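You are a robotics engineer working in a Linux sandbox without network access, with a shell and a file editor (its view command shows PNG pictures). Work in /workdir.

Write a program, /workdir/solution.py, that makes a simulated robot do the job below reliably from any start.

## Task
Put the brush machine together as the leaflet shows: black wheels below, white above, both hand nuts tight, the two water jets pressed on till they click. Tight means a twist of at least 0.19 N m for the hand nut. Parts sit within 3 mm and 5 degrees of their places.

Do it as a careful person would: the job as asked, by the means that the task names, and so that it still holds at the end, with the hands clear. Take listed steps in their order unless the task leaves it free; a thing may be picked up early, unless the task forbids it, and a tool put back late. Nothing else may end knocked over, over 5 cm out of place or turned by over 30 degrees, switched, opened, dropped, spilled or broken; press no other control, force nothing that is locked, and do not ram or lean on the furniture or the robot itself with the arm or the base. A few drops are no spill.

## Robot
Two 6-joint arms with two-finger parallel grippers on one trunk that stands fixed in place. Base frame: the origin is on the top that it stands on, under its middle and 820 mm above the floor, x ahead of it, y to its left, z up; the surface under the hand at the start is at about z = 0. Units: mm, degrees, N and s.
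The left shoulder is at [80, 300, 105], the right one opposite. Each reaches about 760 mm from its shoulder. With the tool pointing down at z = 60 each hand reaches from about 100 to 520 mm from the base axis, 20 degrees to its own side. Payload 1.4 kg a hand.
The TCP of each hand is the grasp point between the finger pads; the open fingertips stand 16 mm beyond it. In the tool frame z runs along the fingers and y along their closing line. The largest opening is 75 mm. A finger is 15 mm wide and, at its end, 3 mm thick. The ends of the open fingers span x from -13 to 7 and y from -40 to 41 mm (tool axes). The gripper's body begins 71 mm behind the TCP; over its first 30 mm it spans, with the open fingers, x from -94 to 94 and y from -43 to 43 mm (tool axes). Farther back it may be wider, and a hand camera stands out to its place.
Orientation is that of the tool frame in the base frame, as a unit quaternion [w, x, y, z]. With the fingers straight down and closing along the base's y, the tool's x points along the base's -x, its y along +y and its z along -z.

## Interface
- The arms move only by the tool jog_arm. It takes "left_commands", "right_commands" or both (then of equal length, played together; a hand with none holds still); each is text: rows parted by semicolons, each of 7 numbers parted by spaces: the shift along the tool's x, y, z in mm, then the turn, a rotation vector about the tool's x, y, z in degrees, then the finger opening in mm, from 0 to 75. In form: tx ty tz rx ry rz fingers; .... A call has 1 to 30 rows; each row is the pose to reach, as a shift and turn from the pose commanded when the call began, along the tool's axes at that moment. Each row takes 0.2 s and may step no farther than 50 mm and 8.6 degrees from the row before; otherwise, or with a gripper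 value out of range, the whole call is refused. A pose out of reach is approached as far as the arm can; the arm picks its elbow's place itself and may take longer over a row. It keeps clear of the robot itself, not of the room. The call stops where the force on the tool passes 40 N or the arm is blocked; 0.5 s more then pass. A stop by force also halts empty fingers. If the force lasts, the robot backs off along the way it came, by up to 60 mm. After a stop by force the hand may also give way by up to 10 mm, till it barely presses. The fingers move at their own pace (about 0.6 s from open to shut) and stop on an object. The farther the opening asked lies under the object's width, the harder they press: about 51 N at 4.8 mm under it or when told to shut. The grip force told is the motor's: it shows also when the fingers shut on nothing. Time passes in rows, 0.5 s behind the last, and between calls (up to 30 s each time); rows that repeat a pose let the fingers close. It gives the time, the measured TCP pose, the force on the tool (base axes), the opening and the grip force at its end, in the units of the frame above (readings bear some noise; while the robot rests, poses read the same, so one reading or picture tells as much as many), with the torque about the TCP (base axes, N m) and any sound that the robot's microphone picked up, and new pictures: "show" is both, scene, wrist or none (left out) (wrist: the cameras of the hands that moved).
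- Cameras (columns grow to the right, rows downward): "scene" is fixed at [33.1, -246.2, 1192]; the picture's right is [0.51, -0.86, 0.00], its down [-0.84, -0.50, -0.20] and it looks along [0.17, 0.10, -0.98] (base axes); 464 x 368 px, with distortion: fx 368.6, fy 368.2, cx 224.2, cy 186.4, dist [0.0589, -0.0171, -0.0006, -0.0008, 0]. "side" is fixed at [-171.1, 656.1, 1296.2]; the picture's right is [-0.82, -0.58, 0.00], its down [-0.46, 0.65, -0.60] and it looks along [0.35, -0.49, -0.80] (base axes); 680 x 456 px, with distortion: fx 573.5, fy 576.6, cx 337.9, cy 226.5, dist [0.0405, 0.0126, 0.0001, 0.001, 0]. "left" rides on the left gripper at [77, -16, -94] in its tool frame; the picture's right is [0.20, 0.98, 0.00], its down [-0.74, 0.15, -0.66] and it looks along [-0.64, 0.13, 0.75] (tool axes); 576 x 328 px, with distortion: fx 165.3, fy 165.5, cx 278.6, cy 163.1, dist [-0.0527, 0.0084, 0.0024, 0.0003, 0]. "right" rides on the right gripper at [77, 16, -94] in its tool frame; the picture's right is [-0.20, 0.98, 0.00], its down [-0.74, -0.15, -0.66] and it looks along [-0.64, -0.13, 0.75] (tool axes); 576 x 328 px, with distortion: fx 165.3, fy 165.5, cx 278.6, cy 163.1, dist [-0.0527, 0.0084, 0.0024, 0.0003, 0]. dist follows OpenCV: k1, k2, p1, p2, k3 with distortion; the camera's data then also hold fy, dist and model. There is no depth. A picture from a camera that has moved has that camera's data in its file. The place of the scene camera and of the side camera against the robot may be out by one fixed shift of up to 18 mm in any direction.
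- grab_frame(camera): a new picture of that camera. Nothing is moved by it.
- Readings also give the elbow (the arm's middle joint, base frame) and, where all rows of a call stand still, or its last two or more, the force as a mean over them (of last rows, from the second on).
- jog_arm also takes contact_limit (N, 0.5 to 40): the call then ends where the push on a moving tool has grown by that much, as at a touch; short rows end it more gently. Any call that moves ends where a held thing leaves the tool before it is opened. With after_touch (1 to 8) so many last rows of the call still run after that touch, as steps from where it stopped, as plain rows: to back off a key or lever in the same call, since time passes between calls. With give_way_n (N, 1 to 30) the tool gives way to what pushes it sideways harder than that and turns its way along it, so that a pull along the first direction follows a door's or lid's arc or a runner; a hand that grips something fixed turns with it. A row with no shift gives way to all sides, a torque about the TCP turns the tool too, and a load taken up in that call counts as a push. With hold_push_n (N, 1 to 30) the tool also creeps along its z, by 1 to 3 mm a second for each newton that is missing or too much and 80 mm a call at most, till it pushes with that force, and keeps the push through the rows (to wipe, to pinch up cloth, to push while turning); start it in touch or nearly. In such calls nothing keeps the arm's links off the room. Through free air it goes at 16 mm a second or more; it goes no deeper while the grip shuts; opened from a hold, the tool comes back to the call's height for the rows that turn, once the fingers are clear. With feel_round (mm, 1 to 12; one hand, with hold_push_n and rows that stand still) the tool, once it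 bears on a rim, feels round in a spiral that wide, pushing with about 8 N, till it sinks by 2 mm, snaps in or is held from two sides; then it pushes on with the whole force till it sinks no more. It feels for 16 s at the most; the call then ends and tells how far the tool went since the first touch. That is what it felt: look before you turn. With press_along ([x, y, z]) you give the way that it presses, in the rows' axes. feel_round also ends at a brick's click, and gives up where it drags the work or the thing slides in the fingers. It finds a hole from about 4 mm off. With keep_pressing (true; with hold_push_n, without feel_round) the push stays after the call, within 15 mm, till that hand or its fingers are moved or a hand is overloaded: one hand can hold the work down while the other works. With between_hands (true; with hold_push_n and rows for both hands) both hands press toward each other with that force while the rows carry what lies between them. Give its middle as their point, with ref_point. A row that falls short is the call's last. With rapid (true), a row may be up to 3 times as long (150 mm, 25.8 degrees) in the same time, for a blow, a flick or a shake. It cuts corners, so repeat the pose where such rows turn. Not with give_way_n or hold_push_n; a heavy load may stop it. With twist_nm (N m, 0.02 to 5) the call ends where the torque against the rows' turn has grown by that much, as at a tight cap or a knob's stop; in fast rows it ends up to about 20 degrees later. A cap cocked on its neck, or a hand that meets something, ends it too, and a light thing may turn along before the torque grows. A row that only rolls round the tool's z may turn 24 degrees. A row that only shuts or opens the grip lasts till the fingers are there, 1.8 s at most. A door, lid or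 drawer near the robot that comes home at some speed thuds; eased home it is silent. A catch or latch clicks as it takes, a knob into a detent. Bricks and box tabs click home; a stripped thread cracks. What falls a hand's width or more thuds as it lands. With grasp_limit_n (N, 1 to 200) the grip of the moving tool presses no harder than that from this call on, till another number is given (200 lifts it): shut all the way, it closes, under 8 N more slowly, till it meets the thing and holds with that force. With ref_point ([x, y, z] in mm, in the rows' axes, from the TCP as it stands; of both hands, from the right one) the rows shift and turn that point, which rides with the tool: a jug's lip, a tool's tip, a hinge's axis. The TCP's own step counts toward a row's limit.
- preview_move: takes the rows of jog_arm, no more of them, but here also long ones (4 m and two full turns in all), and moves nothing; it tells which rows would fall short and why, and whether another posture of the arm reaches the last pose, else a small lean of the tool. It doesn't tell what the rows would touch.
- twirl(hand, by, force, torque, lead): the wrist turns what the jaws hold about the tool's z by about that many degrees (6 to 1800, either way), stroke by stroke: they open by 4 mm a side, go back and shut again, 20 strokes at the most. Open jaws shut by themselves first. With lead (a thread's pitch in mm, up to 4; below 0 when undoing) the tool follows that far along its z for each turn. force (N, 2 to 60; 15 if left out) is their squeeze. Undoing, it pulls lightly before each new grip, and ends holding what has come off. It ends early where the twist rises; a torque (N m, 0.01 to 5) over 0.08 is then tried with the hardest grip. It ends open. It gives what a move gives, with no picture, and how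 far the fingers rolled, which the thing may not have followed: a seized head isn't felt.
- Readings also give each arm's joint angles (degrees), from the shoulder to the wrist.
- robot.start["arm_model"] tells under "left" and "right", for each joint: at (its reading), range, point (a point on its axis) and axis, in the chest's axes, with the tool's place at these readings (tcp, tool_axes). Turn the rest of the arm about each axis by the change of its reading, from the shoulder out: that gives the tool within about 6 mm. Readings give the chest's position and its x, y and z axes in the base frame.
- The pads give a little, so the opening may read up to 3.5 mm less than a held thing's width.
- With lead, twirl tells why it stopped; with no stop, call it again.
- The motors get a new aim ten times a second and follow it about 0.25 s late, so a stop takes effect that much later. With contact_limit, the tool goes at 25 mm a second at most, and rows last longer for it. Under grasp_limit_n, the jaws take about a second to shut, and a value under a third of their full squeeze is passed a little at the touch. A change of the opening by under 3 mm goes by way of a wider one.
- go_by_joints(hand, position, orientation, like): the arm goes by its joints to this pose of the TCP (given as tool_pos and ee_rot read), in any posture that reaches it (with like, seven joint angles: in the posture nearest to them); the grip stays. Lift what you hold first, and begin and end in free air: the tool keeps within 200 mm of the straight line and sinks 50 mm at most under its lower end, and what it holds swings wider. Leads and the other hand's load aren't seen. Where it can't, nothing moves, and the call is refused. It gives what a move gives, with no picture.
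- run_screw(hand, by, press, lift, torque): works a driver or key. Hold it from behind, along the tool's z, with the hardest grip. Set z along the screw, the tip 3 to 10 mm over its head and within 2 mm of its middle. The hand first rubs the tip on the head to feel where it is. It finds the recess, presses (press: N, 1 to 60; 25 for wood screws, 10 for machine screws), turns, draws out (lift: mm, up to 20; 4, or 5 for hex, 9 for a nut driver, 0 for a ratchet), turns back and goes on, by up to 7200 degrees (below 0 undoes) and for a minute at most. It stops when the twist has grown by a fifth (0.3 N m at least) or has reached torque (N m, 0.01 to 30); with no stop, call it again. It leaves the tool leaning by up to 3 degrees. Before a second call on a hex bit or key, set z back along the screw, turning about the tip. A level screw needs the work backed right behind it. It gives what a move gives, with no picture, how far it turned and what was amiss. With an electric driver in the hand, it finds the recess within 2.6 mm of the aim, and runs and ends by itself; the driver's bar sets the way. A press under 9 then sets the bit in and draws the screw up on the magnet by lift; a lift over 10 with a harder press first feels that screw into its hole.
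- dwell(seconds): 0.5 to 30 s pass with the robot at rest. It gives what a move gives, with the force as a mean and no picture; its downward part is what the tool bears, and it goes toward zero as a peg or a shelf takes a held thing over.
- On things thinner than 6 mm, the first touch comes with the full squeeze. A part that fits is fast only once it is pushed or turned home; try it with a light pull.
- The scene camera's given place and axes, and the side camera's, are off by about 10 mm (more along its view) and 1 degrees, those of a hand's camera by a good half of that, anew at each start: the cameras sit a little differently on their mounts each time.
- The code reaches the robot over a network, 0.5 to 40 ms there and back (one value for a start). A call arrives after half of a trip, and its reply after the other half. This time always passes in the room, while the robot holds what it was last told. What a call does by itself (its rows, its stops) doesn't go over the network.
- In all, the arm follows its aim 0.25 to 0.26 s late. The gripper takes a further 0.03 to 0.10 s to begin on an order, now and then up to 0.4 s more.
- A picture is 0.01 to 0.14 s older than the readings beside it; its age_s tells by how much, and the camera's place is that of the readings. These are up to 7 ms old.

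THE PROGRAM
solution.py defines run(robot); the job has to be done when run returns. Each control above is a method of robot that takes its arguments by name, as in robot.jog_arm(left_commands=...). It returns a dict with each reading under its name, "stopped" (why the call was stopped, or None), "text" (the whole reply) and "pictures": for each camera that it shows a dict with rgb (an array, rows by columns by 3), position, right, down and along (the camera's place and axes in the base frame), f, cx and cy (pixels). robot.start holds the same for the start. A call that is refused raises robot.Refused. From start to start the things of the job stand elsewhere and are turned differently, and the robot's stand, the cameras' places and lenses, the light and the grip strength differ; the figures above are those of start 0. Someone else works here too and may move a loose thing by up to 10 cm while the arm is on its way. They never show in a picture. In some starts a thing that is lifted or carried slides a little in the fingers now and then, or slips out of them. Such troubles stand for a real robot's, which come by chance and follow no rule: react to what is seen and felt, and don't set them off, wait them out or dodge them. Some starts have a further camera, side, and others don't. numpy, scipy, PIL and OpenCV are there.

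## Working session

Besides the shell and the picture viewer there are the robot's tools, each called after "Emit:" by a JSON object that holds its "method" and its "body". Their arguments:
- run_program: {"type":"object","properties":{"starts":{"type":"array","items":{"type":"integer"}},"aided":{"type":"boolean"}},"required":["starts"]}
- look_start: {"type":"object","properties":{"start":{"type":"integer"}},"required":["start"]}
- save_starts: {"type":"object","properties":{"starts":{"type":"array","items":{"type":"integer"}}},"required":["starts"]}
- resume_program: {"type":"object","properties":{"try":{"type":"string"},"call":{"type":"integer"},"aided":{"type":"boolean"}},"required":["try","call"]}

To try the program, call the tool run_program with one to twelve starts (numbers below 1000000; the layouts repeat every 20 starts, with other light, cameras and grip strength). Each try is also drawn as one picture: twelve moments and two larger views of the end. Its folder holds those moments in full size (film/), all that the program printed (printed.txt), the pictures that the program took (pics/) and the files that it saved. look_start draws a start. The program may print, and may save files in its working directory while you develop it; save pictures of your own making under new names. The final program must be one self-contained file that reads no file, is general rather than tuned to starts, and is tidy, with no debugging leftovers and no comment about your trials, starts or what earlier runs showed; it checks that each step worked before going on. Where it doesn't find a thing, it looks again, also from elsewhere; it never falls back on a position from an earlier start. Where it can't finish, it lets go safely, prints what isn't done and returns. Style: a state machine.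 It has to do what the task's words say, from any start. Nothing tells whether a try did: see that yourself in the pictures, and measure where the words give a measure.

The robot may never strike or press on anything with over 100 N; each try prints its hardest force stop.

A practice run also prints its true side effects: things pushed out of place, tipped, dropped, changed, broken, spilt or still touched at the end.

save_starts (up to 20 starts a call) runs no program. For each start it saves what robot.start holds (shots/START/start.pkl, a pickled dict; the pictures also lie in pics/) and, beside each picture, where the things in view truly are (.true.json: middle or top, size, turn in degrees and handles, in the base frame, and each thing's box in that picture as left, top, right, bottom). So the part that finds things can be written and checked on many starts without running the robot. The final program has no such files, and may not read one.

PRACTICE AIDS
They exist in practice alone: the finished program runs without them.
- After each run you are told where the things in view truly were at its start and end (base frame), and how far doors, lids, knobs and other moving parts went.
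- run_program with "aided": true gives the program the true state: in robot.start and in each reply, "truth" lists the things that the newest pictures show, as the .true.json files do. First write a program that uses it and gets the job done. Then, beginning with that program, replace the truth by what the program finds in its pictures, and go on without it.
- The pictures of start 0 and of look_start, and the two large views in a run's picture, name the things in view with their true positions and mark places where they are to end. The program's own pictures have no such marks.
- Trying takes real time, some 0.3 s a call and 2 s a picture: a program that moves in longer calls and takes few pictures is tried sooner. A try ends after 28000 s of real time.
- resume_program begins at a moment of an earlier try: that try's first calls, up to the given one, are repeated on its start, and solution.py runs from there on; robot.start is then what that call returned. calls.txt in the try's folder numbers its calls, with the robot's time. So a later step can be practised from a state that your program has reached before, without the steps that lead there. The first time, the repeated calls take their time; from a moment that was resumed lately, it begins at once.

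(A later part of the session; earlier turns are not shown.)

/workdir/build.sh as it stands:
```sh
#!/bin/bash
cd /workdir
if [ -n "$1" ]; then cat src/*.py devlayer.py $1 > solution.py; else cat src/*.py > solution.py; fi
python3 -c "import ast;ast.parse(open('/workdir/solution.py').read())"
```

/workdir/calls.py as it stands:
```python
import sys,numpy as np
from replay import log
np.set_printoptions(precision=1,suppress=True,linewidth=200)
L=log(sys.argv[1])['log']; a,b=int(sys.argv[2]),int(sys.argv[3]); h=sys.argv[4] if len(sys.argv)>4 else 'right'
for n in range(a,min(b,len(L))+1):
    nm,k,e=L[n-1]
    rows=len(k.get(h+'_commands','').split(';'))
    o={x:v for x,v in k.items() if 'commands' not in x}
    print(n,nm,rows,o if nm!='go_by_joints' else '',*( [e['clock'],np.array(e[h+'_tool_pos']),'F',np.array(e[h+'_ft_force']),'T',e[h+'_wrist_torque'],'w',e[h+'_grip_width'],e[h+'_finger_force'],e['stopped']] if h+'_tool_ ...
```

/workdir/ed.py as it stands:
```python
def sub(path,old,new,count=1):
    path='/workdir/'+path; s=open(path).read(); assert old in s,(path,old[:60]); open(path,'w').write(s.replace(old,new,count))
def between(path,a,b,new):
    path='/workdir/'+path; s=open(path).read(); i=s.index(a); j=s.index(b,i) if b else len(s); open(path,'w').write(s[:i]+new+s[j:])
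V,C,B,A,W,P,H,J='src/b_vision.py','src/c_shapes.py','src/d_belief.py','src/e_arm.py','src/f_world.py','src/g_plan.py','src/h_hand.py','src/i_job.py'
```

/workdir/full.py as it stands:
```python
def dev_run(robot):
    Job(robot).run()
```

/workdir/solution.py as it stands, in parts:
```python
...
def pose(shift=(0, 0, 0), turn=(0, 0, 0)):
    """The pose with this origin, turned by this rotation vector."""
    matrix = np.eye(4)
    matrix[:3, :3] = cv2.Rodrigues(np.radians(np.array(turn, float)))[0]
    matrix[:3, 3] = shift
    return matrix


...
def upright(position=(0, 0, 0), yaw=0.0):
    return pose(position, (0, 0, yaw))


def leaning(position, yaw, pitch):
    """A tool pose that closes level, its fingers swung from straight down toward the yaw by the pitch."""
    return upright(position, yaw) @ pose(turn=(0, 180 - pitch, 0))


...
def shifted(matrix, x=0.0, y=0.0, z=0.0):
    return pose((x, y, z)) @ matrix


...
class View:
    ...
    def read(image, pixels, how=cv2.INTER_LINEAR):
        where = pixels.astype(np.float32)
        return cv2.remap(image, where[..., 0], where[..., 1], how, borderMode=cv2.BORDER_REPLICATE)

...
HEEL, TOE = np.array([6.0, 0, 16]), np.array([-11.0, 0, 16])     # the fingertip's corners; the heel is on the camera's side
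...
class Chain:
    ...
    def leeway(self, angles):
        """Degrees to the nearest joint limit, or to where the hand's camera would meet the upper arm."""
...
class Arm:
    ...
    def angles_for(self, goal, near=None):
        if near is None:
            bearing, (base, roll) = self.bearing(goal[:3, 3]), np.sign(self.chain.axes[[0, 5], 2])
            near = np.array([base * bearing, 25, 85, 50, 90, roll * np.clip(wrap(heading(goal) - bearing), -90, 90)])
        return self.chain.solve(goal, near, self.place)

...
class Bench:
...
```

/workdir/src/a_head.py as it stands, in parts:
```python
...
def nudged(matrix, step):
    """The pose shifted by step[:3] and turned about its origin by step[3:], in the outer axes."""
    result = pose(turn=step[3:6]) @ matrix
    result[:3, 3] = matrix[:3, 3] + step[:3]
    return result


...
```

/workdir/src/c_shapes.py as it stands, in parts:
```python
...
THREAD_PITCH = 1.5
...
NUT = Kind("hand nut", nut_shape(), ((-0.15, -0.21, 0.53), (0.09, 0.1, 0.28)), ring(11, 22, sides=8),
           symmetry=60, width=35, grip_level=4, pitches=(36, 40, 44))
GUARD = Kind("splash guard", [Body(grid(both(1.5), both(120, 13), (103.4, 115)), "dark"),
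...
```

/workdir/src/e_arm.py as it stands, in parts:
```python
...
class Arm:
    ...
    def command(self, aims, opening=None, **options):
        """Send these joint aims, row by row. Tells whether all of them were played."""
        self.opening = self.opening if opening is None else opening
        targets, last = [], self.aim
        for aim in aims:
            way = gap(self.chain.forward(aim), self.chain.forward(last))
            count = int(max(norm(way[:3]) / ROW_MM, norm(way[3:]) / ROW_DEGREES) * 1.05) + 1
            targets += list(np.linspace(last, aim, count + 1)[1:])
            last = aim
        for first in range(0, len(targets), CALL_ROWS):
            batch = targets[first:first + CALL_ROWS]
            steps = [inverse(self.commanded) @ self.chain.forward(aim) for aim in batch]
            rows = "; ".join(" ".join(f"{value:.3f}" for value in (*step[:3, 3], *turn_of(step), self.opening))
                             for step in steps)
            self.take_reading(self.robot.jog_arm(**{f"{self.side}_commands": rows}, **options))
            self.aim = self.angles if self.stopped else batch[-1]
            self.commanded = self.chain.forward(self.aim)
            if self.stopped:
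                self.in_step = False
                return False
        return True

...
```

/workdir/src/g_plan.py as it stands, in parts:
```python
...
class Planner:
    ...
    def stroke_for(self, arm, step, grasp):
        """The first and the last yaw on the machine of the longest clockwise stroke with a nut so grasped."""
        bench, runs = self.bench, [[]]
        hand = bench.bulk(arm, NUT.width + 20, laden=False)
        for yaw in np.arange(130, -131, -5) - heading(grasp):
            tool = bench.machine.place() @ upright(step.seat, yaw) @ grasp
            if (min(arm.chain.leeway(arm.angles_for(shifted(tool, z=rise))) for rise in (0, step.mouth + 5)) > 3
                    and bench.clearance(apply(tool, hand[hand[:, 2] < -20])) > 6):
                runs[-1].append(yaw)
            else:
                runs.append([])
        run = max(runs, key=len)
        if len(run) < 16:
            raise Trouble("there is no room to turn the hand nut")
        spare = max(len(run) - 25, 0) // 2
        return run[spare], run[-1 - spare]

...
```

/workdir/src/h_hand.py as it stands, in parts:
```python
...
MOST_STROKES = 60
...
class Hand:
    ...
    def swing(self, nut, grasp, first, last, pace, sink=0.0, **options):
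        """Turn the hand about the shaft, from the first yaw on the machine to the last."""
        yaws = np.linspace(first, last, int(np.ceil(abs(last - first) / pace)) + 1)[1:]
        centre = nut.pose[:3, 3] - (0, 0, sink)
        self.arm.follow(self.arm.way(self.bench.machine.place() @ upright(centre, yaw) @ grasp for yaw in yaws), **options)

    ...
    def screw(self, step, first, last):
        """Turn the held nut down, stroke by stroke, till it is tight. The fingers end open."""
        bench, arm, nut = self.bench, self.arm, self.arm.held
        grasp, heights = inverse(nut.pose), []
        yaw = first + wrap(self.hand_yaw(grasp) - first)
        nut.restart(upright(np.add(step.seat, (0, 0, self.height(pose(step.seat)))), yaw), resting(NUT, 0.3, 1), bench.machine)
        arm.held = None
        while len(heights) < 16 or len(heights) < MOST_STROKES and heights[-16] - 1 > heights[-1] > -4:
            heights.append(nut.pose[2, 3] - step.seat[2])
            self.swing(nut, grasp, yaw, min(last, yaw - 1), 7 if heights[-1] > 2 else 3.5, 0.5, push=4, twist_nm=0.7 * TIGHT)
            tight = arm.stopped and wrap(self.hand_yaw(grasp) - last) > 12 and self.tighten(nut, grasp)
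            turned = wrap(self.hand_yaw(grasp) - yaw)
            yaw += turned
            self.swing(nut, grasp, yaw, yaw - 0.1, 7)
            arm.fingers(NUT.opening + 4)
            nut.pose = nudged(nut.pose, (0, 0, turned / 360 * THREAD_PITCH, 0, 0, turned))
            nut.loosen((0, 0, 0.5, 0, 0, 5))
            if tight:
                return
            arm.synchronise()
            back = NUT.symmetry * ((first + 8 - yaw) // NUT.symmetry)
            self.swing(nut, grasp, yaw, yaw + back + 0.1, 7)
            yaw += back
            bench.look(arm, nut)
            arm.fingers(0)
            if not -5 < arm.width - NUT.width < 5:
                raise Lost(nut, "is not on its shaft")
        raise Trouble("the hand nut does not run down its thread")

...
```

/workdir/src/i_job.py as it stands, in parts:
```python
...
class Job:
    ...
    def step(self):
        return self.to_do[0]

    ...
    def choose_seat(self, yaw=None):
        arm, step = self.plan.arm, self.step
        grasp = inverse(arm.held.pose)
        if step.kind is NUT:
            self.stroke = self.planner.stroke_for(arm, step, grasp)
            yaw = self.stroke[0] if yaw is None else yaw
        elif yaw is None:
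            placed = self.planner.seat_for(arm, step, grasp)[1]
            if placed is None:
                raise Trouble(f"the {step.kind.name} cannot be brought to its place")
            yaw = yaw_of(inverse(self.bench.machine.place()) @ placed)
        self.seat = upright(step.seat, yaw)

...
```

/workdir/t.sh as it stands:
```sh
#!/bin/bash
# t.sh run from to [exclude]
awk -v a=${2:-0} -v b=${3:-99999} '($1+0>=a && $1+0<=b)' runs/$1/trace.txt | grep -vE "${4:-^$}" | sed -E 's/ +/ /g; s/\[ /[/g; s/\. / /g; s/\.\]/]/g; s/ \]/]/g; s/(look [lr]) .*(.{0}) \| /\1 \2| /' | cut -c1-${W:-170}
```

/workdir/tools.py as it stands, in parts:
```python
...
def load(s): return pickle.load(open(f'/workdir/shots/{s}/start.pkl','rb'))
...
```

```bash
cd /workdir && cat > sr.py <<'E'
from tools import load
exec(open('/workdir/solution.py').read())
class R: start=load(5)
b=Bench(R); a=b.right; print(a.chain.limits.T)
for side in (1,-1):
  for pitch in (28,32,36,40,44):
    g=leaning((-3.5,0,4),0,pitch)@pose(-HEEL); out=[]
    for yaw in range(130,-131,-5):
        t=upright((354,-166+75*side,193),yaw)@g
        q=[a.angles_for(shifted(t,z=r)) for r in (0,12,25)]
        out.append((yaw,*[a.chain.leeway(x) for x in q]))
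    o=np.array(out)
    print(side,pitch,[(int(o[m,0].max()),int(o[m,0].min()),5*int(m.sum()-1)) if m.any() else None for m in (o[:,1:].min(1)>3,o[:,1:3].min(1)>3,o[:,1:3].min(1)>1.5)])
E
python3 sr.py
```

```text
[[-148.  -88.    2.  -88.    2. -118.]
 [ 173.  118.  175.   88.  178.  118.]]
1 28 [(80, -10, 90), (85, -15, 100), (90, -20, 110)]
1 32 [(85, -15, 100), (90, -20, 110), (90, -20, 110)]
1 36 [(90, -20, 110), (95, -25, 120), (95, -25, 120)]
1 40 [(90, -20, 110), (95, -25, 120), (95, -25, 120)]
1 44 [(95, -25, 120), (95, -25, 120), (100, -30, 130)]
-1 28 [(60, -35, 95), (65, -45, 110), (70, -45, 115)]
-1 32 [(65, -40, 105), (70, -45, 115), (70, -50, 120)]
-1 36 [(65, -45, 110), (70, -45, 115), (70, -50, 120)]
-1 40 [(65, -45, 110), (70, -50, 120), (75, -50, 125)]
-1 44 [(70, -45, 115), (70, -50, 120), (75, -50, 125)]
```

```bash
cd /workdir && python3 - <<'E'
from ed import *
sub(P,"for rise in (0, step.mouth + 5)) > 3","for rise in (0, step.end + 2)) > 2.5")
sub(C,"pitches=(36, 40, 44))","pitches=(40, 36, 44))")
sub(J,"yaw = self.stroke[0] if yaw is None else yaw","yaw = self.stroke[0] - 25 if yaw is None else yaw")
sub(A,"""        for aim in aims:
            way = gap""","""        for aim in np.clip(aims, *self.chain.limits.T):
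            way = gap""")
sub(H,"        while len(heights) < 16 or len(heights) < MOST_STROKES and heights[-16] - 1 > heights[-1] > -4:\n            heights.append(nut.pose[2, 3] - step.seat[2])\n",
"""        for _ in range(MOST_STROKES):
            heights.append(nut.pose[2, 3] - step.seat[2])
            if heights[-1] < -4 or (len(heights) > 16 and heights[-16] - heights[-1] < 1):
                break
""")
sub(H,"push=4, twist_nm","push=3.5, twist_nm")
E
./build.sh full.py && timeout 300 python3 fake.py 8 | tail -5 && grep -E "plan|stroke" tmp/trace.txt | cut -c1-125
```

```text
817 1425 The brush machine is together.
35 60   plan splpan left direct False at [480. 327.  12.] head 0 pitch 14 q [-4. 33. 83. 50. 89. -4.]
53 96   plan splpan right direct True at [224.7  56.4  -0. ] head 90 pitch 32 q [ 61.  14. 116.  21.  74. -25.]
87 163   plan solbru right direct True at [ 424. -361.   12.] head 0 pitch 25 q [-10.  12. 113.  31.  86.  -9.]
110 202   plan watjet right direct True at [283. 203.  12.] head 60 pitch 34 q [66. 43. 69. 33. 93.  6.]
132 238   plan watjet left direct True at [283. 258.  12.] head 30 pitch 34 q [ 22. -21. 145.  33. 116.  47.]
156 283   plan blawhe left direct True at [368. 393.  12.] head 15 pitch 44 q [-17. -14. 143.   8.  89.  -2.]
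187 336   plan blawhe left direct False at [367. 273.  12.] head 0 pitch 14 q [  5.   8. 112.  46.  91.   5.]
204 367   plan blawhe right direct True at [224.5  56.2   0. ] head 60 pitch 38 q [ 66.   6. 123.  12.  93.   5.]
235 425   plan sparin left direct True at [284. 393.  12.] head 75 pitch 44 q [ -2. -13. 143.  35. 132.  67.]
263 476   plan sparin left direct False at [283. 323.  12.] head 15 pitch 14 q [ -6.  -8. 134.  41.  92.   9.]
280 508   plan sparin right direct True at [224.4  56.2  -0. ] head 65 pitch 32 q [ 65.  12. 119.  16.  89.   0.]
308 561   plan whiwhe right direct True at [ 429. -449.   12.] head -15 pitch 32 q [-23.  11. 112.  25.  86.  -7.]
334 604   plan whiwhe right direct True at [ 429. -554.   12.] head -30 pitch 32 q [-35.  22.  99.  28.  88.  -4.]
360 649   plan cladis right direct True at [ 331. -456.   12.] head -15 pitch 32 q [-33.  -4. 134.  19.  81. -15.]
383 688   plan cladis right direct True at [ 331. -376.   12.] head 0 pitch 32 q [-19. -11. 140.  21.  80. -16.]
406 726   plan hannut right direct True at [ 267. -556.   12.] head -30 pitch 40 q [-57.  -6. 138.  11.  74. -22.]
416 745   stroke_for [ 25. -85.]
641 1077   plan hannut right direct True at [ 267. -476.   12.] head -30 pitch 36 q [-43. -18. 146.  17.  83. -11.]
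653 1100   stroke_for [  10. -110.]
778 1348   plan splgua right direct True at [ 519. -466.   12.] head 90 pitch 37 q [ -14.   47.   53.   70.  126. -107.]
```

```bash
cd /workdir && python3 - <<'E'
from ed import *
sub(H,"nut.pose = nudged(nut.pose, (0, 0, turned / 360 * THREAD_PITCH, 0, 0, turned))","nut.pose = upright(nut.pose[:3, 3] + (0, 0, turned / 360 * THREAD_PITCH), yaw)")
sub(H,"""            back = NUT.symmetry * ((first + 8 - yaw) // NUT.symmetry)
            self.swing(nut, grasp, yaw, yaw + back + 0.1, 7)
            yaw += back
""","""            next_grip = min(yaw + NUT.symmetry * ((first + 16 - yaw) // NUT.symmetry), first)
            self.swing(nut, grasp, yaw, next_grip + 0.1, 7)
            yaw = next_grip
""")
sub(P,"for rise in (0, step.end + 2)) > 2.5","for rise in (0, step.end + 2)) > 3")
E
./build.sh full.py && timeout 300 python3 fake.py 8 | tail -5
```

```text
731 1353 The brush machine is together.
```

Emit:
{"method": "run_program", "body": {"starts": [1,2,4,5,9,10], "aided": true}}

```text
start 1: the program ran to its end; ended at 585 s after 279 calls; force stops 0; side effects: none; picture: runs/009_start1/film.png
truly, at the start (base frame, mm): brush machine base middle [354.0, -166.0, 113.0], turned -90.0 degrees; splash pan middle [470.0, 346.0, 21.0], turned -87.0 degrees; sole brush middle [424.0, -361.0, 30.0], turned -90.0 degrees; splash guard middle [519.0, -466.0, 70.0], turned -90.0 degrees; black brush wheel middle [353.0, 405.0, 29.0], turned -87.0 degrees; spacer ring middle [270.0, 400.0, 19.0], turned -87.0 degrees; white brush wheel middle [429.0, -449.0, 29.0], turned -90.0 degrees; clamp disc middle [331.0, -376.0, 17.0], turned -90.0 degrees; black brush wheel middle [360.0, 285.0, 29.0], turned -87.0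 degrees; spacer ring middle [273.0, 330.0, 19.0], turned -87.0 degrees; white brush wheel middle [429.0, -554.0, 29.0], turned -90.0 degrees; clamp disc middle [331.0, -456.0, 17.0], turned -90.0 degrees; hand nut middle [267.0, -476.0, 23.0], turned -90.0 degrees; water jet middle [277.0, 265.0, 27.0], turned -87.0 degrees; hand nut middle [267.0, -556.0, 23.0], turned -90.0 degrees; water jet middle [280.0, 210.0, 27.0], turned -87.0 degrees
truly, at the end (base frame, mm): brush machine base middle [354.0, -166.0, 113.0], turned -90.0 degrees; splash pan middle [426.0, 55.0, 9.0], turned 179.0 degrees; sole brush middle [424.0, -361.0, 30.0], turned -90.0 degrees; splash guard middle [519.0, -466.0, 70.0], turned -90.0 degrees; black brush wheel middle [354.0, 405.0, 29.0], turned -87.0 degrees; spacer ring middle [270.0, 400.0, 19.0], turned -87.0 degrees; white brush wheel middle [429.0, -449.0, 29.0], turned -90.0 degrees; clamp disc middle [331.0, -376.0, 17.0], turned -90.0 degrees; black brush wheel middle [360.0, 285.0, 29.0], turned -87.0 degrees; spacer ring middle [273.0, 330.0, 19.0], turned -87.0 degrees; white brush wheel middle [429.0, -554.0, 29.0], turned -90.0 degrees; clamp disc middle [331.0, -456.0, 17.0], turned -90.0 degrees; hand nut middle [267.0, -476.0, 23.0], turned -90.0 degrees; water jet middle [277.0, 265.0, 27.0], turned -87.0 degrees; hand nut middle [267.0, -556.0, 23.0], turned -90.0 degrees; water jet middle [280.0, 211.0, 27.0], turned -87.0 degrees
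279 585 Not done: splash pan, sole brush, water jet, water jet, black wheel, black wheel, spacer ring, spacer ring, white wheel, white wheel, clamp disc, clamp disc, hand nut, hand nut, splash guard

start 2: the program ran to its end; ended at 593 s after 282 calls; force stops 0; side effects: none; picture: runs/009_start2/film.png
truly, at the start (base frame, mm): brush machine base middle [354.0, -166.0, 113.0], turned -90.0 degrees; splash pan middle [449.0, 336.0, 21.0], turned -89.0 degrees; sole brush middle [424.0, -361.0, 30.0], turned -90.0 degrees; splash guard middle [519.0, -466.0, 70.0], turned -90.0 degrees; black brush wheel middle [334.0, 399.0, 29.0], turned -89.0 degrees; spacer ring middle [250.0, 397.0, 19.0], turned -89.0 degrees; white brush wheel middle [429.0, -449.0, 29.0], turned -90.0 degrees; clamp disc middle [331.0, -376.0, 17.0], turned -90.0 degrees; black brush wheel middle [337.0, 279.0, 29.0], turned -89.0 degrees; spacer ring middle [252.0, 327.0, 19.0], turned -89.0 degrees; white brush wheel middle [429.0, -554.0, 29.0], turned -90.0 degrees; clamp disc middle [331.0, -456.0, 17.0], turned -90.0 degrees; hand nut middle [267.0, -476.0, 23.0], turned -90.0 degrees; water jet middle [253.0, 262.0, 27.0], turned -89.0 degrees; hand nut middle [267.0, -556.0, 23.0], turned -90.0 degrees; water jet middle [254.0, 207.0, 27.0], turned -89.0 degrees
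truly, at the end (base frame, mm): brush machine base middle [354.0, -166.0, 113.0], turned -90.0 degrees; splash pan middle [424.0, 57.0, 9.0], turned 180.0 degrees; sole brush middle [424.0, -361.0, 30.0], turned -90.0 degrees; splash guard middle [519.0, -466.0, 70.0], turned -90.0 degrees; black brush wheel middle [334.0, 399.0, 29.0], turned -89.0 degrees; spacer ring middle [250.0, 397.0, 19.0], turned -89.0 degrees; white brush wheel middle [429.0, -449.0, 29.0], turned -90.0 degrees; clamp disc middle [331.0, -376.0, 17.0], turned -90.0 degrees; black brush wheel middle [337.0, 279.0, 29.0], turned -89.0 degrees; spacer ring middle [252.0, 327.0, 19.0], turned -89.0 degrees; white brush wheel middle [429.0, -554.0, 29.0], turned -90.0 degrees; clamp disc middle [331.0, -456.0, 17.0], turned -90.0 degrees; hand nut middle [267.0, -476.0, 23.0], turned -90.0 degrees; water jet middle [253.0, 262.0, 27.0], turned -89.0 degrees; hand nut middle [267.0, -556.0, 23.0], turned -90.0 degrees; water jet middle [254.0, 207.0, 27.0], turned -89.0 degrees
282 593 Not done: splash pan, sole brush, water jet, water jet, black wheel, black wheel, spacer ring, spacer ring, white wheel, white wheel, clamp disc, clamp disc, hand nut, hand nut, splash guard

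start 4: the program ran to its end; ended at 809 s after 415 calls; force stops 0; side effects: none; picture: runs/009_start4/film.png
truly, at the start (base frame, mm): brush machine base middle [354.0, -166.0, 113.0], turned -90.0 degrees; splash pan middle [443.0, 335.0, 21.0], turned -90.0 degrees; sole brush middle [424.0, -361.0, 30.0], turned -90.0 degrees; splash guard middle [519.0, -466.0, 70.0], turned -90.0 degrees; black brush wheel middle [331.0, 401.0, 29.0], turned -90.0 degrees; spacer ring middle [247.0, 401.0, 19.0], turned -90.0 degrees; white brush wheel middle [429.0, -449.0, 29.0], turned -90.0 degrees; clamp disc middle [331.0, -376.0, 17.0], turned -90.0 degrees; black brush wheel middle [330.0, 281.0, 29.0], turned -90.0 degrees; spacer ring middle [246.0, 331.0, 19.0], turned -90.0 degrees; white brush wheel middle [429.0, -554.0, 29.0], turned -90.0 degrees; clamp disc middle [331.0, -456.0, 17.0], turned -90.0 degrees; hand nut middle [267.0, -476.0, 23.0], turned -90.0 degrees; water jet middle [245.0, 266.0, 27.0], turned -90.0 degrees; hand nut middle [267.0, -556.0, 23.0], turned -90.0 degrees; water jet middle [245.0, 211.0, 27.0], turned -90.0 degrees
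truly, at the end (base frame, mm): brush machine base middle [355.0, -167.0, 113.0], turned -90.0 degrees; splash pan middle [356.0, -167.0, 91.0], turned 90.0 degrees; sole brush middle [356.0, -166.0, 103.0], turned -90.0 degrees; splash guard middle [519.0, -467.0, 70.0], turned -90.0 degrees; black brush wheel middle [331.0, 401.0, 29.0], turned -90.0 degrees; spacer ring middle [247.0, 401.0, 19.0], turned -90.0 degrees; white brush wheel middle [429.0, -450.0, 29.0], turned -90.0 degrees; clamp disc middle [331.0, -377.0, 17.0], turned -90.0 degrees; black brush wheel middle [330.0, 281.0, 29.0], turned -90.0 degrees; spacer ring middle [246.0, 331.0, 19.0], turned -90.0 degrees; white brush wheel middle [429.0, -555.0, 29.0], turned -90.0 degrees; clamp disc middle [331.0, -457.0, 17.0], turned -90.0 degrees; hand nut middle [267.0, -476.0, 23.0], turned -90.0 degrees; water jet middle [279.0, -135.0, 105.0], turned 139.0 degrees; hand nut middle [267.0, -556.0, 23.0], turned -90.0 degrees; water jet middle [251.0, -147.0, 21.0], turned -89.0 degrees
164 328 press: the right arm was stopped: right hand out of reach, approached as far as the arm can
169 335 release: the right arm was stopped: right hand out of reach, approached as far as the arm can
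171 338 recover: the right arm cannot reach
175 348 pick: the water jet is not where it was
190 376 pick: the water jet is not where it was
257 512 press: the water jet has slipped
300 603 pick: the water jet is not where it was
315 629 pick: the water jet is not between the fingers
330 655 pick: the water jet is not between the fingers
341 677 pick: the water jet is not where it was
356 703 pick: the water jet is not between the fingers
371 728 pick: the water jet is not between the fingers
386 754 pick: the water jet is not between the fingers
401 779 pick: the water jet is not between the fingers
410 798 pick: the water jet is not where it was
415 809 Not done: water jet, black wheel, black wheel, spacer ring, spacer ring, white wheel, white wheel, clamp disc, clamp disc, hand nut, hand nut, splash guard

start 5: the program ran to its end; ended at 574 s after 278 calls; force stops 0; side effects: none; picture: runs/009_start5/film.png
truly, at the start (base frame, mm): brush machine base middle [354.0, -166.0, 113.0], turned -90.0 degrees; splash pan middle [463.0, 325.0, 21.0], turned -88.0 degrees; sole brush middle [424.0, -361.0, 30.0], turned -90.0 degrees; splash guard middle [519.0, -466.0, 70.0], turned -90.0 degrees; black brush wheel middle [347.0, 385.0, 29.0], turned -88.0 degrees; spacer ring middle [263.0, 382.0, 19.0], turned -88.0 degrees; white brush wheel middle [429.0, -449.0, 29.0], turned -90.0 degrees; clamp disc middle [331.0, -376.0, 17.0], turned -90.0 degrees; black brush wheel middle [352.0, 265.0, 29.0], turned -88.0 degrees; spacer ring middle [266.0, 312.0, 19.0], turned -88.0 degrees; white brush wheel middle [429.0, -554.0, 29.0], turned -90.0 degrees; clamp disc middle [331.0, -456.0, 17.0], turned -90.0 degrees; hand nut middle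 [267.0, -476.0, 23.0], turned -90.0 degrees; water jet middle [269.0, 247.0, 27.0], turned -88.0 degrees; hand nut middle [267.0, -556.0, 23.0], turned -90.0 degrees; water jet middle [271.0, 192.0, 27.0], turned -88.0 degrees
truly, at the end (base frame, mm): brush machine base middle [354.0, -166.0, 113.0], turned -90.0 degrees; splash pan middle [425.0, 58.0, 9.0], turned -180.0 degrees; sole brush middle [424.0, -361.0, 30.0], turned -90.0 degrees; splash guard middle [519.0, -466.0, 70.0], turned -90.0 degrees; black brush wheel middle [347.0, 385.0, 29.0], turned -88.0 degrees; spacer ring middle [263.0, 382.0, 19.0], turned -88.0 degrees; white brush wheel middle [429.0, -449.0, 29.0], turned -90.0 degrees; clamp disc middle [331.0, -376.0, 17.0], turned -90.0 degrees; black brush wheel middle [352.0, 265.0, 29.0], turned -88.0 degrees; spacer ring middle [266.0, 312.0, 19.0], turned -88.0 degrees; white brush wheel middle [429.0, -554.0, 29.0], turned -90.0 degrees; clamp disc middle [331.0, -456.0, 17.0], turned -90.0 degrees; hand nut middle [267.0, -476.0, 23.0], turned -90.0 degrees; water jet middle [269.0, 247.0, 27.0], turned -88.0 degrees; hand nut middle [267.0, -556.0, 23.0], turned -90.0 degrees; water jet middle [271.0, 192.0, 27.0], turned -88.0 degrees
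278 574 Not done: splash pan, sole brush, water jet, water jet, black wheel, black wheel, spacer ring, spacer ring, white wheel, white wheel, clamp disc, clamp disc, hand nut, hand nut, splash guard

start 9: the program ran to its end; ended at 2183 s after 1009 calls; force stops 0; side effects: none; picture: runs/009_start9/film.png
truly, at the start (base frame, mm): brush machine base middle [354.0, -166.0, 113.0], turned -90.0 degrees; splash pan middle [439.0, 337.0, 21.0], turned -90.0 degrees; sole brush middle [424.0, -361.0, 30.0], turned -90.0 degrees; splash guard middle [519.0, -466.0, 70.0], turned -90.0 degrees; black brush wheel middle [326.0, 402.0, 29.0], turned -90.0 degrees; spacer ring middle [242.0, 401.0, 19.0], turned -90.0 degrees; white brush wheel middle [429.0, -449.0, 29.0], turned -90.0 degrees; clamp disc middle [331.0, -376.0, 17.0], turned -90.0 degrees; black brush wheel middle [326.0, 282.0, 29.0], turned -90.0 degrees; spacer ring middle [242.0, 331.0, 19.0], turned -90.0 degrees; white brush wheel middle [429.0, -554.0, 29.0], turned -90.0 degrees; clamp disc middle [331.0, -456.0, 17.0], turned -90.0 degrees; hand nut middle [267.0, -476.0, 23.0], turned -90.0 degrees; water jet middle [242.0, 266.0, 27.0], turned -90.0 degrees; hand nut middle [267.0, -556.0, 23.0], turned -90.0 degrees; water jet middle [242.0, 211.0, 27.0], turned -90.0 degrees
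truly, at the end (base frame, mm): brush machine base middle [354.0, -166.0, 113.0], turned -90.0 degrees; splash pan middle [354.0, -167.0, 91.0], turned 90.0 degrees; sole brush middle [355.0, -167.0, 103.0], turned -90.0 degrees; splash guard middle [418.0, -166.0, 139.0], turned 90.0 degrees; black brush wheel middle [354.0, -92.0, 119.0], turned -142.0 degrees; spacer ring middle [354.0, -91.0, 143.0], turned -114.0 degrees; white brush wheel middle [354.0, -91.0, 167.0], turned -27.0 degrees; clamp disc middle [354.0, -241.0, 188.0], turned -60.0 degrees; black brush wheel middle [354.0, -241.0, 119.0], turned -148.0 degrees; spacer ring middle [354.0, -241.0, 143.0], turned 96.0 degrees; white brush wheel middle [354.0, -241.0, 167.0], turned -56.0 degrees; clamp disc middle [354.0, -91.0, 188.0], turned -39.0 degrees; hand nut middle [354.0, -241.0, 205.0], turned -15.0 degrees; water jet middle [278.0, -198.0, 105.0], turned 159.0 degrees; hand nut middle [354.0, -91.0, 205.0], turned 0.0 degrees; water jet middle [278.0, -134.0, 105.0], turned -131.0 degrees
414 884 pick: the fingers do not get down to the white wheel
491 1053 pick: the clamp disc is not where it was
935 2048 lower: the splash guard does not go down
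989 2144 verify: the splash guard is not on its seat
1009 2183 The brush machine is together.

start 10: the program ran to its end; ended at 1888 s after 875 calls; force stops 0; side effects: none; picture: runs/009_start10/film.png
truly, at the start (base frame, mm): brush machine base middle [354.0, -166.0, 113.0], turned -90.0 degrees; splash pan middle [473.0, 339.0, 21.0], turned -93.0 degrees; sole brush middle [424.0, -361.0, 30.0], turned -90.0 degrees; splash guard middle [519.0, -466.0, 70.0], turned -90.0 degrees; black brush wheel middle [364.0, 410.0, 29.0], turned -93.0 degrees; spacer ring middle [280.0, 415.0, 19.0], turned -93.0 degrees; white brush wheel middle [429.0, -449.0, 29.0], turned -90.0 degrees; clamp disc middle [331.0, -376.0, 17.0], turned -90.0 degrees; black brush wheel middle [357.0, 290.0, 29.0], turned -93.0 degrees; spacer ring middle [276.0, 345.0, 19.0], turned -93.0 degrees; white brush wheel middle [429.0, -554.0, 29.0], turned -90.0 degrees; clamp disc middle [331.0, -456.0, 17.0], turned -90.0 degrees; hand nut middle [267.0, -476.0, 23.0], turned -90.0 degrees; water jet middle [273.0, 280.0, 27.0], turned -93.0 degrees; hand nut middle [267.0, -556.0, 23.0], turned -90.0 degrees; water jet middle [270.0, 225.0, 27.0], turned -93.0 degrees
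truly, at the end (base frame, mm): brush machine base middle [354.0, -166.0, 113.0], turned -90.0 degrees; splash pan middle [355.0, -167.0, 91.0], turned 90.0 degrees; sole brush middle [355.0, -167.0, 103.0], turned -90.0 degrees; splash guard middle [428.0, -167.0, 140.0], turned 90.0 degrees; black brush wheel middle [355.0, -92.0, 119.0], turned -167.0 degrees; spacer ring middle [354.0, -91.0, 143.0], turned 138.0 degrees; white brush wheel middle [355.0, -91.0, 167.0], turned -39.0 degrees; clamp disc middle [355.0, -241.0, 188.0], turned -79.0 degrees; black brush wheel middle [354.0, -241.0, 119.0], turned 157.0 degrees; spacer ring middle [354.0, -242.0, 143.0], turned 174.0 degrees; white brush wheel middle [354.0, -242.0, 167.0], turned -51.0 degrees; clamp disc middle [355.0, -91.0, 188.0], turned -40.0 degrees; hand nut middle [354.0, -241.0, 205.0], turned -20.0 degrees; water jet middle [278.0, -198.0, 105.0], turned 158.0 degrees; hand nut middle [354.0, -91.0, 205.0], turned 10.0 degrees; water jet middle [278.0, -134.0, 105.0], turned -113.0 degrees
860 1856 lower: the splash guard does not go down
875 1888 The brush machine is together.
```

```bash
cd /workdir; grep -E " plan " runs/009_start1/trace.txt | cut -c1-130 | head -4; echo; W=200 ./t.sh 009_start4 138 176 'find.* -$' | cut -c1-200
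```

```text
51 82   plan splpan left direct False at [464.5 359.2  12. ] head 4 pitch 14 q [-6. 31. 86. 49. 91. -4.]
74 142   plan splpan left direct False at [432.7  63.8   0. ] head -90 pitch 14 q [ 35.  40.  73.  59.  79. -56.]
94 184   plan splpan left direct False at [430.3  65.1   0. ] head -90 pitch 14 q [ 35.  39.  74.  59.  80. -56.]
114 226   plan splpan left direct False at [428.5  65.2   0. ] head -90 pitch 14 q [ 35.  39.  75.  58.  80. -56.]

139 285 settle [0.7 -0.6 0.3 -0 0 -0.1] droop [0.4 -6.8 3.2 0 -0.4 0]
140 285 look r | watjet[-1.2 -1.4 -0]
144 290 look r | 
145 294 settle [-0.6 -0.4 -1.1 -0.1 -0.1 0.1] droop [0.8 -6.8 4.4 -0.7 0.4 -0.2]
146 295 fingers 0 F[-2.6 -5.3 0.6] w16.6
147 295 retrace MOVED watjet
147 295 look r | watjet[1.2 7.1 -3.2] t1.6/0
148 297 > bring
150 301 look r | watjet[5.7 4.4 -3.2] t0.4/1 macbas[-2.9 -4.5 -0.2] y-0.5
152 310 settle [0.2 1 0.2 -0 -0.1 0.2] droop [1 -0.9 0.7 -1 0.5 -0.6]
153 310 look r | watjet[5.1 3.9 -3.8] t0.4/2 macbas[-2.8 -4.5 -0.1] y-0.5
153 310 > lower
154 312 lower to 5.7 h 8.9 off [1.3 1.5 8.9 0.3 -0.5 0] F[-1.1 0.4 5.1] w16.6 T[272 -140 118] y-131.0 t2
155 313 lower to 8.9 h 9.2 off [0.5 0.2 9.2 -0 -0.2 -0] F[-1.9 -1.6 -3.6] w16.6 T[270 -141 118] y-131.0 t1
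156 313 look r | watjet[5.3 3.9 -3.8] t0.5/1 macbas[-2.8 -4.5 -0.1] y-0.5
158 320 lower to -6.1 h -9.9 off [-5.6 -5.3 -9.9 -1 1.6 -0.1] F[1.3 1.9 3] w16.6 T[265 -146 100] y-131.0 t1
158 320 stir to 2.0 h -9.9 off [-5.6 -5.3 -9.9 -1 1.6 -0.1] F[1.3 1.9 3] w16.6 T[265 -146 100] y-131.0 t1
159 320 look r | watjet[4.9 3.7 -5.1] t1.8/1 macbas[-2.8 -4.5 -0.1] y-0.5
159 320 > press
160 322 lower to -11.6 (7,) h -13.9 off [-8.3 -5.7 -13.9 -1.2 1.8 -0] F[-3.1 -1.2 12.3] w16.6 T[264 -146 97] y-131.0 t1
161 324 lower to -14.9 (11,) h -16.7 off [-8.6 -6.7 -16.7 -1.4 2 0] F[-3.3 -1.5 18.6] w16.6 T[264 -146 97] y-131.0 t1
162 326 lower to -17.7 (15,) h -18.6 off [-10.2 -6.7 -18.6 -1.4 2 0.1] F[-3.6 -3.3 22.7] w16.6 T[264 -146 97] y-131.0 t1
163 327 lower to -19.6 (20,) h -20.6 off [-11.8 -7.7 -20.6 -1.7 2.4 0.4] F[-5.2 -1.1 28] w16.6 T[264 -146 97] y-131.0 t1
164 328 !! None {'right hand out of reach, approached as far as the arm can': "row 1 (row 1: the arm would meet the robot's body; short by 12.0 mm and 3.0 degrees)"}
164 328 TROUBLE press: the right arm was stopped: right hand out of reach, approached as far as the arm can
164 328 > recover
165 330 lower to -9.5 h -21.0 off [-10.9 -8 -21 -2.1 3 0.1] F[-8.7 -6 25] w16.6 T[264 -146 97] y-131.0 t1
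166 331 lower to -21.0 h -20.8 off [-10 -7.9 -20.8 -0.7 1.4 -0.2] F[-6.5 -3.4 36.3] w16.6 T[264 -146 97] y-131.0 t1
166 331 > release
167 332 fingers 34.0 F[-8.2 -1.5 35.7] w33.3
169 335 !! None {'right hand out of reach, approached as far as the arm can': "row 2 (row 2: the arm would meet the robot's body; short by 6.0 mm and 1.0 degrees)"}
169 335 TROUBLE release: the right arm was stopped: right hand out of reach, approached as far as the arm can
169 335 > recover
170 336 fingers 34.0 F[3.4 1.7 1.9] w33.5
171 338 TROUBLE recover: the right arm cannot reach
171 338 > recover
171 338 > choose
171 338 plan watjet right direct True at [275.5 -137.8 90.5] head 34 pitch 22 q [37 -10 117 50 91 7]
171 338 > pick
174 348 settle [-0.9 -0.8 -1.9 -0.4 0.5 -0.1] droop [0.8 0.4 1.3 0.2 0.6 -0.2]
175 348 look r | watjet[22.8 6.8 84.3] t0.0/90 macbas[-2.8 -4.5 -0.1] y-0.5
175 348 TROUBLE pick: the water jet is not where it was
175 348 > recover
176 349 fingers 34.0 F[0.8 0.4 -0.3] w33.5
```

```bash
cd /workdir && grep -E "^(140|144|147|150|153) .*look" runs/009_start4/trace.txt | cut -c1-200; python3 calls.py 009_start4 143 148 right jet | cut -c1-210; python3 replay.py 009_start4 140,144,147,153 "scale=4,crop=(200,110,370,250)"
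```

```text
140 285   look r watjet:1.00 watjet:0.93 blawhe:0.84 blawhe:0.60 sparin:0.89 sparin:0.81 cladis:0.22 | watjet[-1.2 -1.4 -0. ]
144 290   look r watjet:0.66 watjet:0.44 blawhe:0.78 blawhe:0.60 cladis:0.08 | 
147 295   look r watjet:0.99 watjet:0.56 blawhe:0.38 blawhe:0.53 sparin:0.83 sparin:0.74 cladis:0.07 | watjet[ 1.2  7.1 -3.2] t1.6/0
150 301   look r macbas:0.88 watjet:0.91 watjet:0.34 blawhe:0.62 sparin:0.85 sparin:0.71 splpan:0.48 solbru:0.80 splgua:0.94 | watjet[ 5.7  4.4 -3.2] t0.4/1 macbas[-2.9 -4.5 -0.2] y-0.5
153 310   look r macbas:0.85 watjet:0.90 watjet:0.38 blawhe:0.66 sparin:0.79 sparin:0.82 splpan:0.66 solbru:0.73 splgua:0.96 | watjet[ 5.1  3.9 -3.8] t0.4/2 macbas[-2.8 -4.5 -0.1] y-0.5
143 jog_arm 4 {} 289.6 [240.7 216.1  41.6] F [0.  0.9 2.4] T [-0.08, 0.06, -0.02] w 33.7 0.0 None ('water je', [246.0, 266.0, 27.0], -90.0, 0) ('water je', [245.0, 211.0, 27.0], -90.0, 0)
144 grab_frame 1 {'camera': 'right'} ('water je', [246.0, 266.0, 27.0], -90.0, 0) ('water je', [245.0, 211.0, 27.0], -90.0, 0)
145 jog_arm 17 {} 293.7 [240.3 215.6  39.2] F [-0.8 -0.6 -0.1] T [-0.02, 0.05, -0.01] w 33.7 0.1 None ('water je', [246.0, 266.0, 27.0], -90.0, 0) ('water je', [245.0, 211.0, 27.0], -90.0, 0)
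146 jog_arm 2 {} 294.9 [240.6 215.5  39.2] F [-2.6 -5.3  0.6] T [0.01, -0.04, -0.02] w 16.6 53.9 None ('water je', [246.0, 266.0, 27.0], -90.0, 0) ('water je', [245.0, 212.0, 27.0], -91.0, 0)
147 grab_frame 1 {'camera': 'right'} ('water je', [246.0, 266.0, 27.0], -90.0, 0) ('water je', [245.0, 212.0, 27.0], -91.0, 0)
148 jog_arm 6 {} 296.8 [242.1 215.9  63.8] F [-2.1 -2.6 -3. ] T [0.05, -0.05, 0.0] w 16.6 53.6 None ('water je', [246.0, 266.0, 27.0], -90.0, 0) ('water je', [245.0, 212.0, 51.0], -91.0, 1)
```

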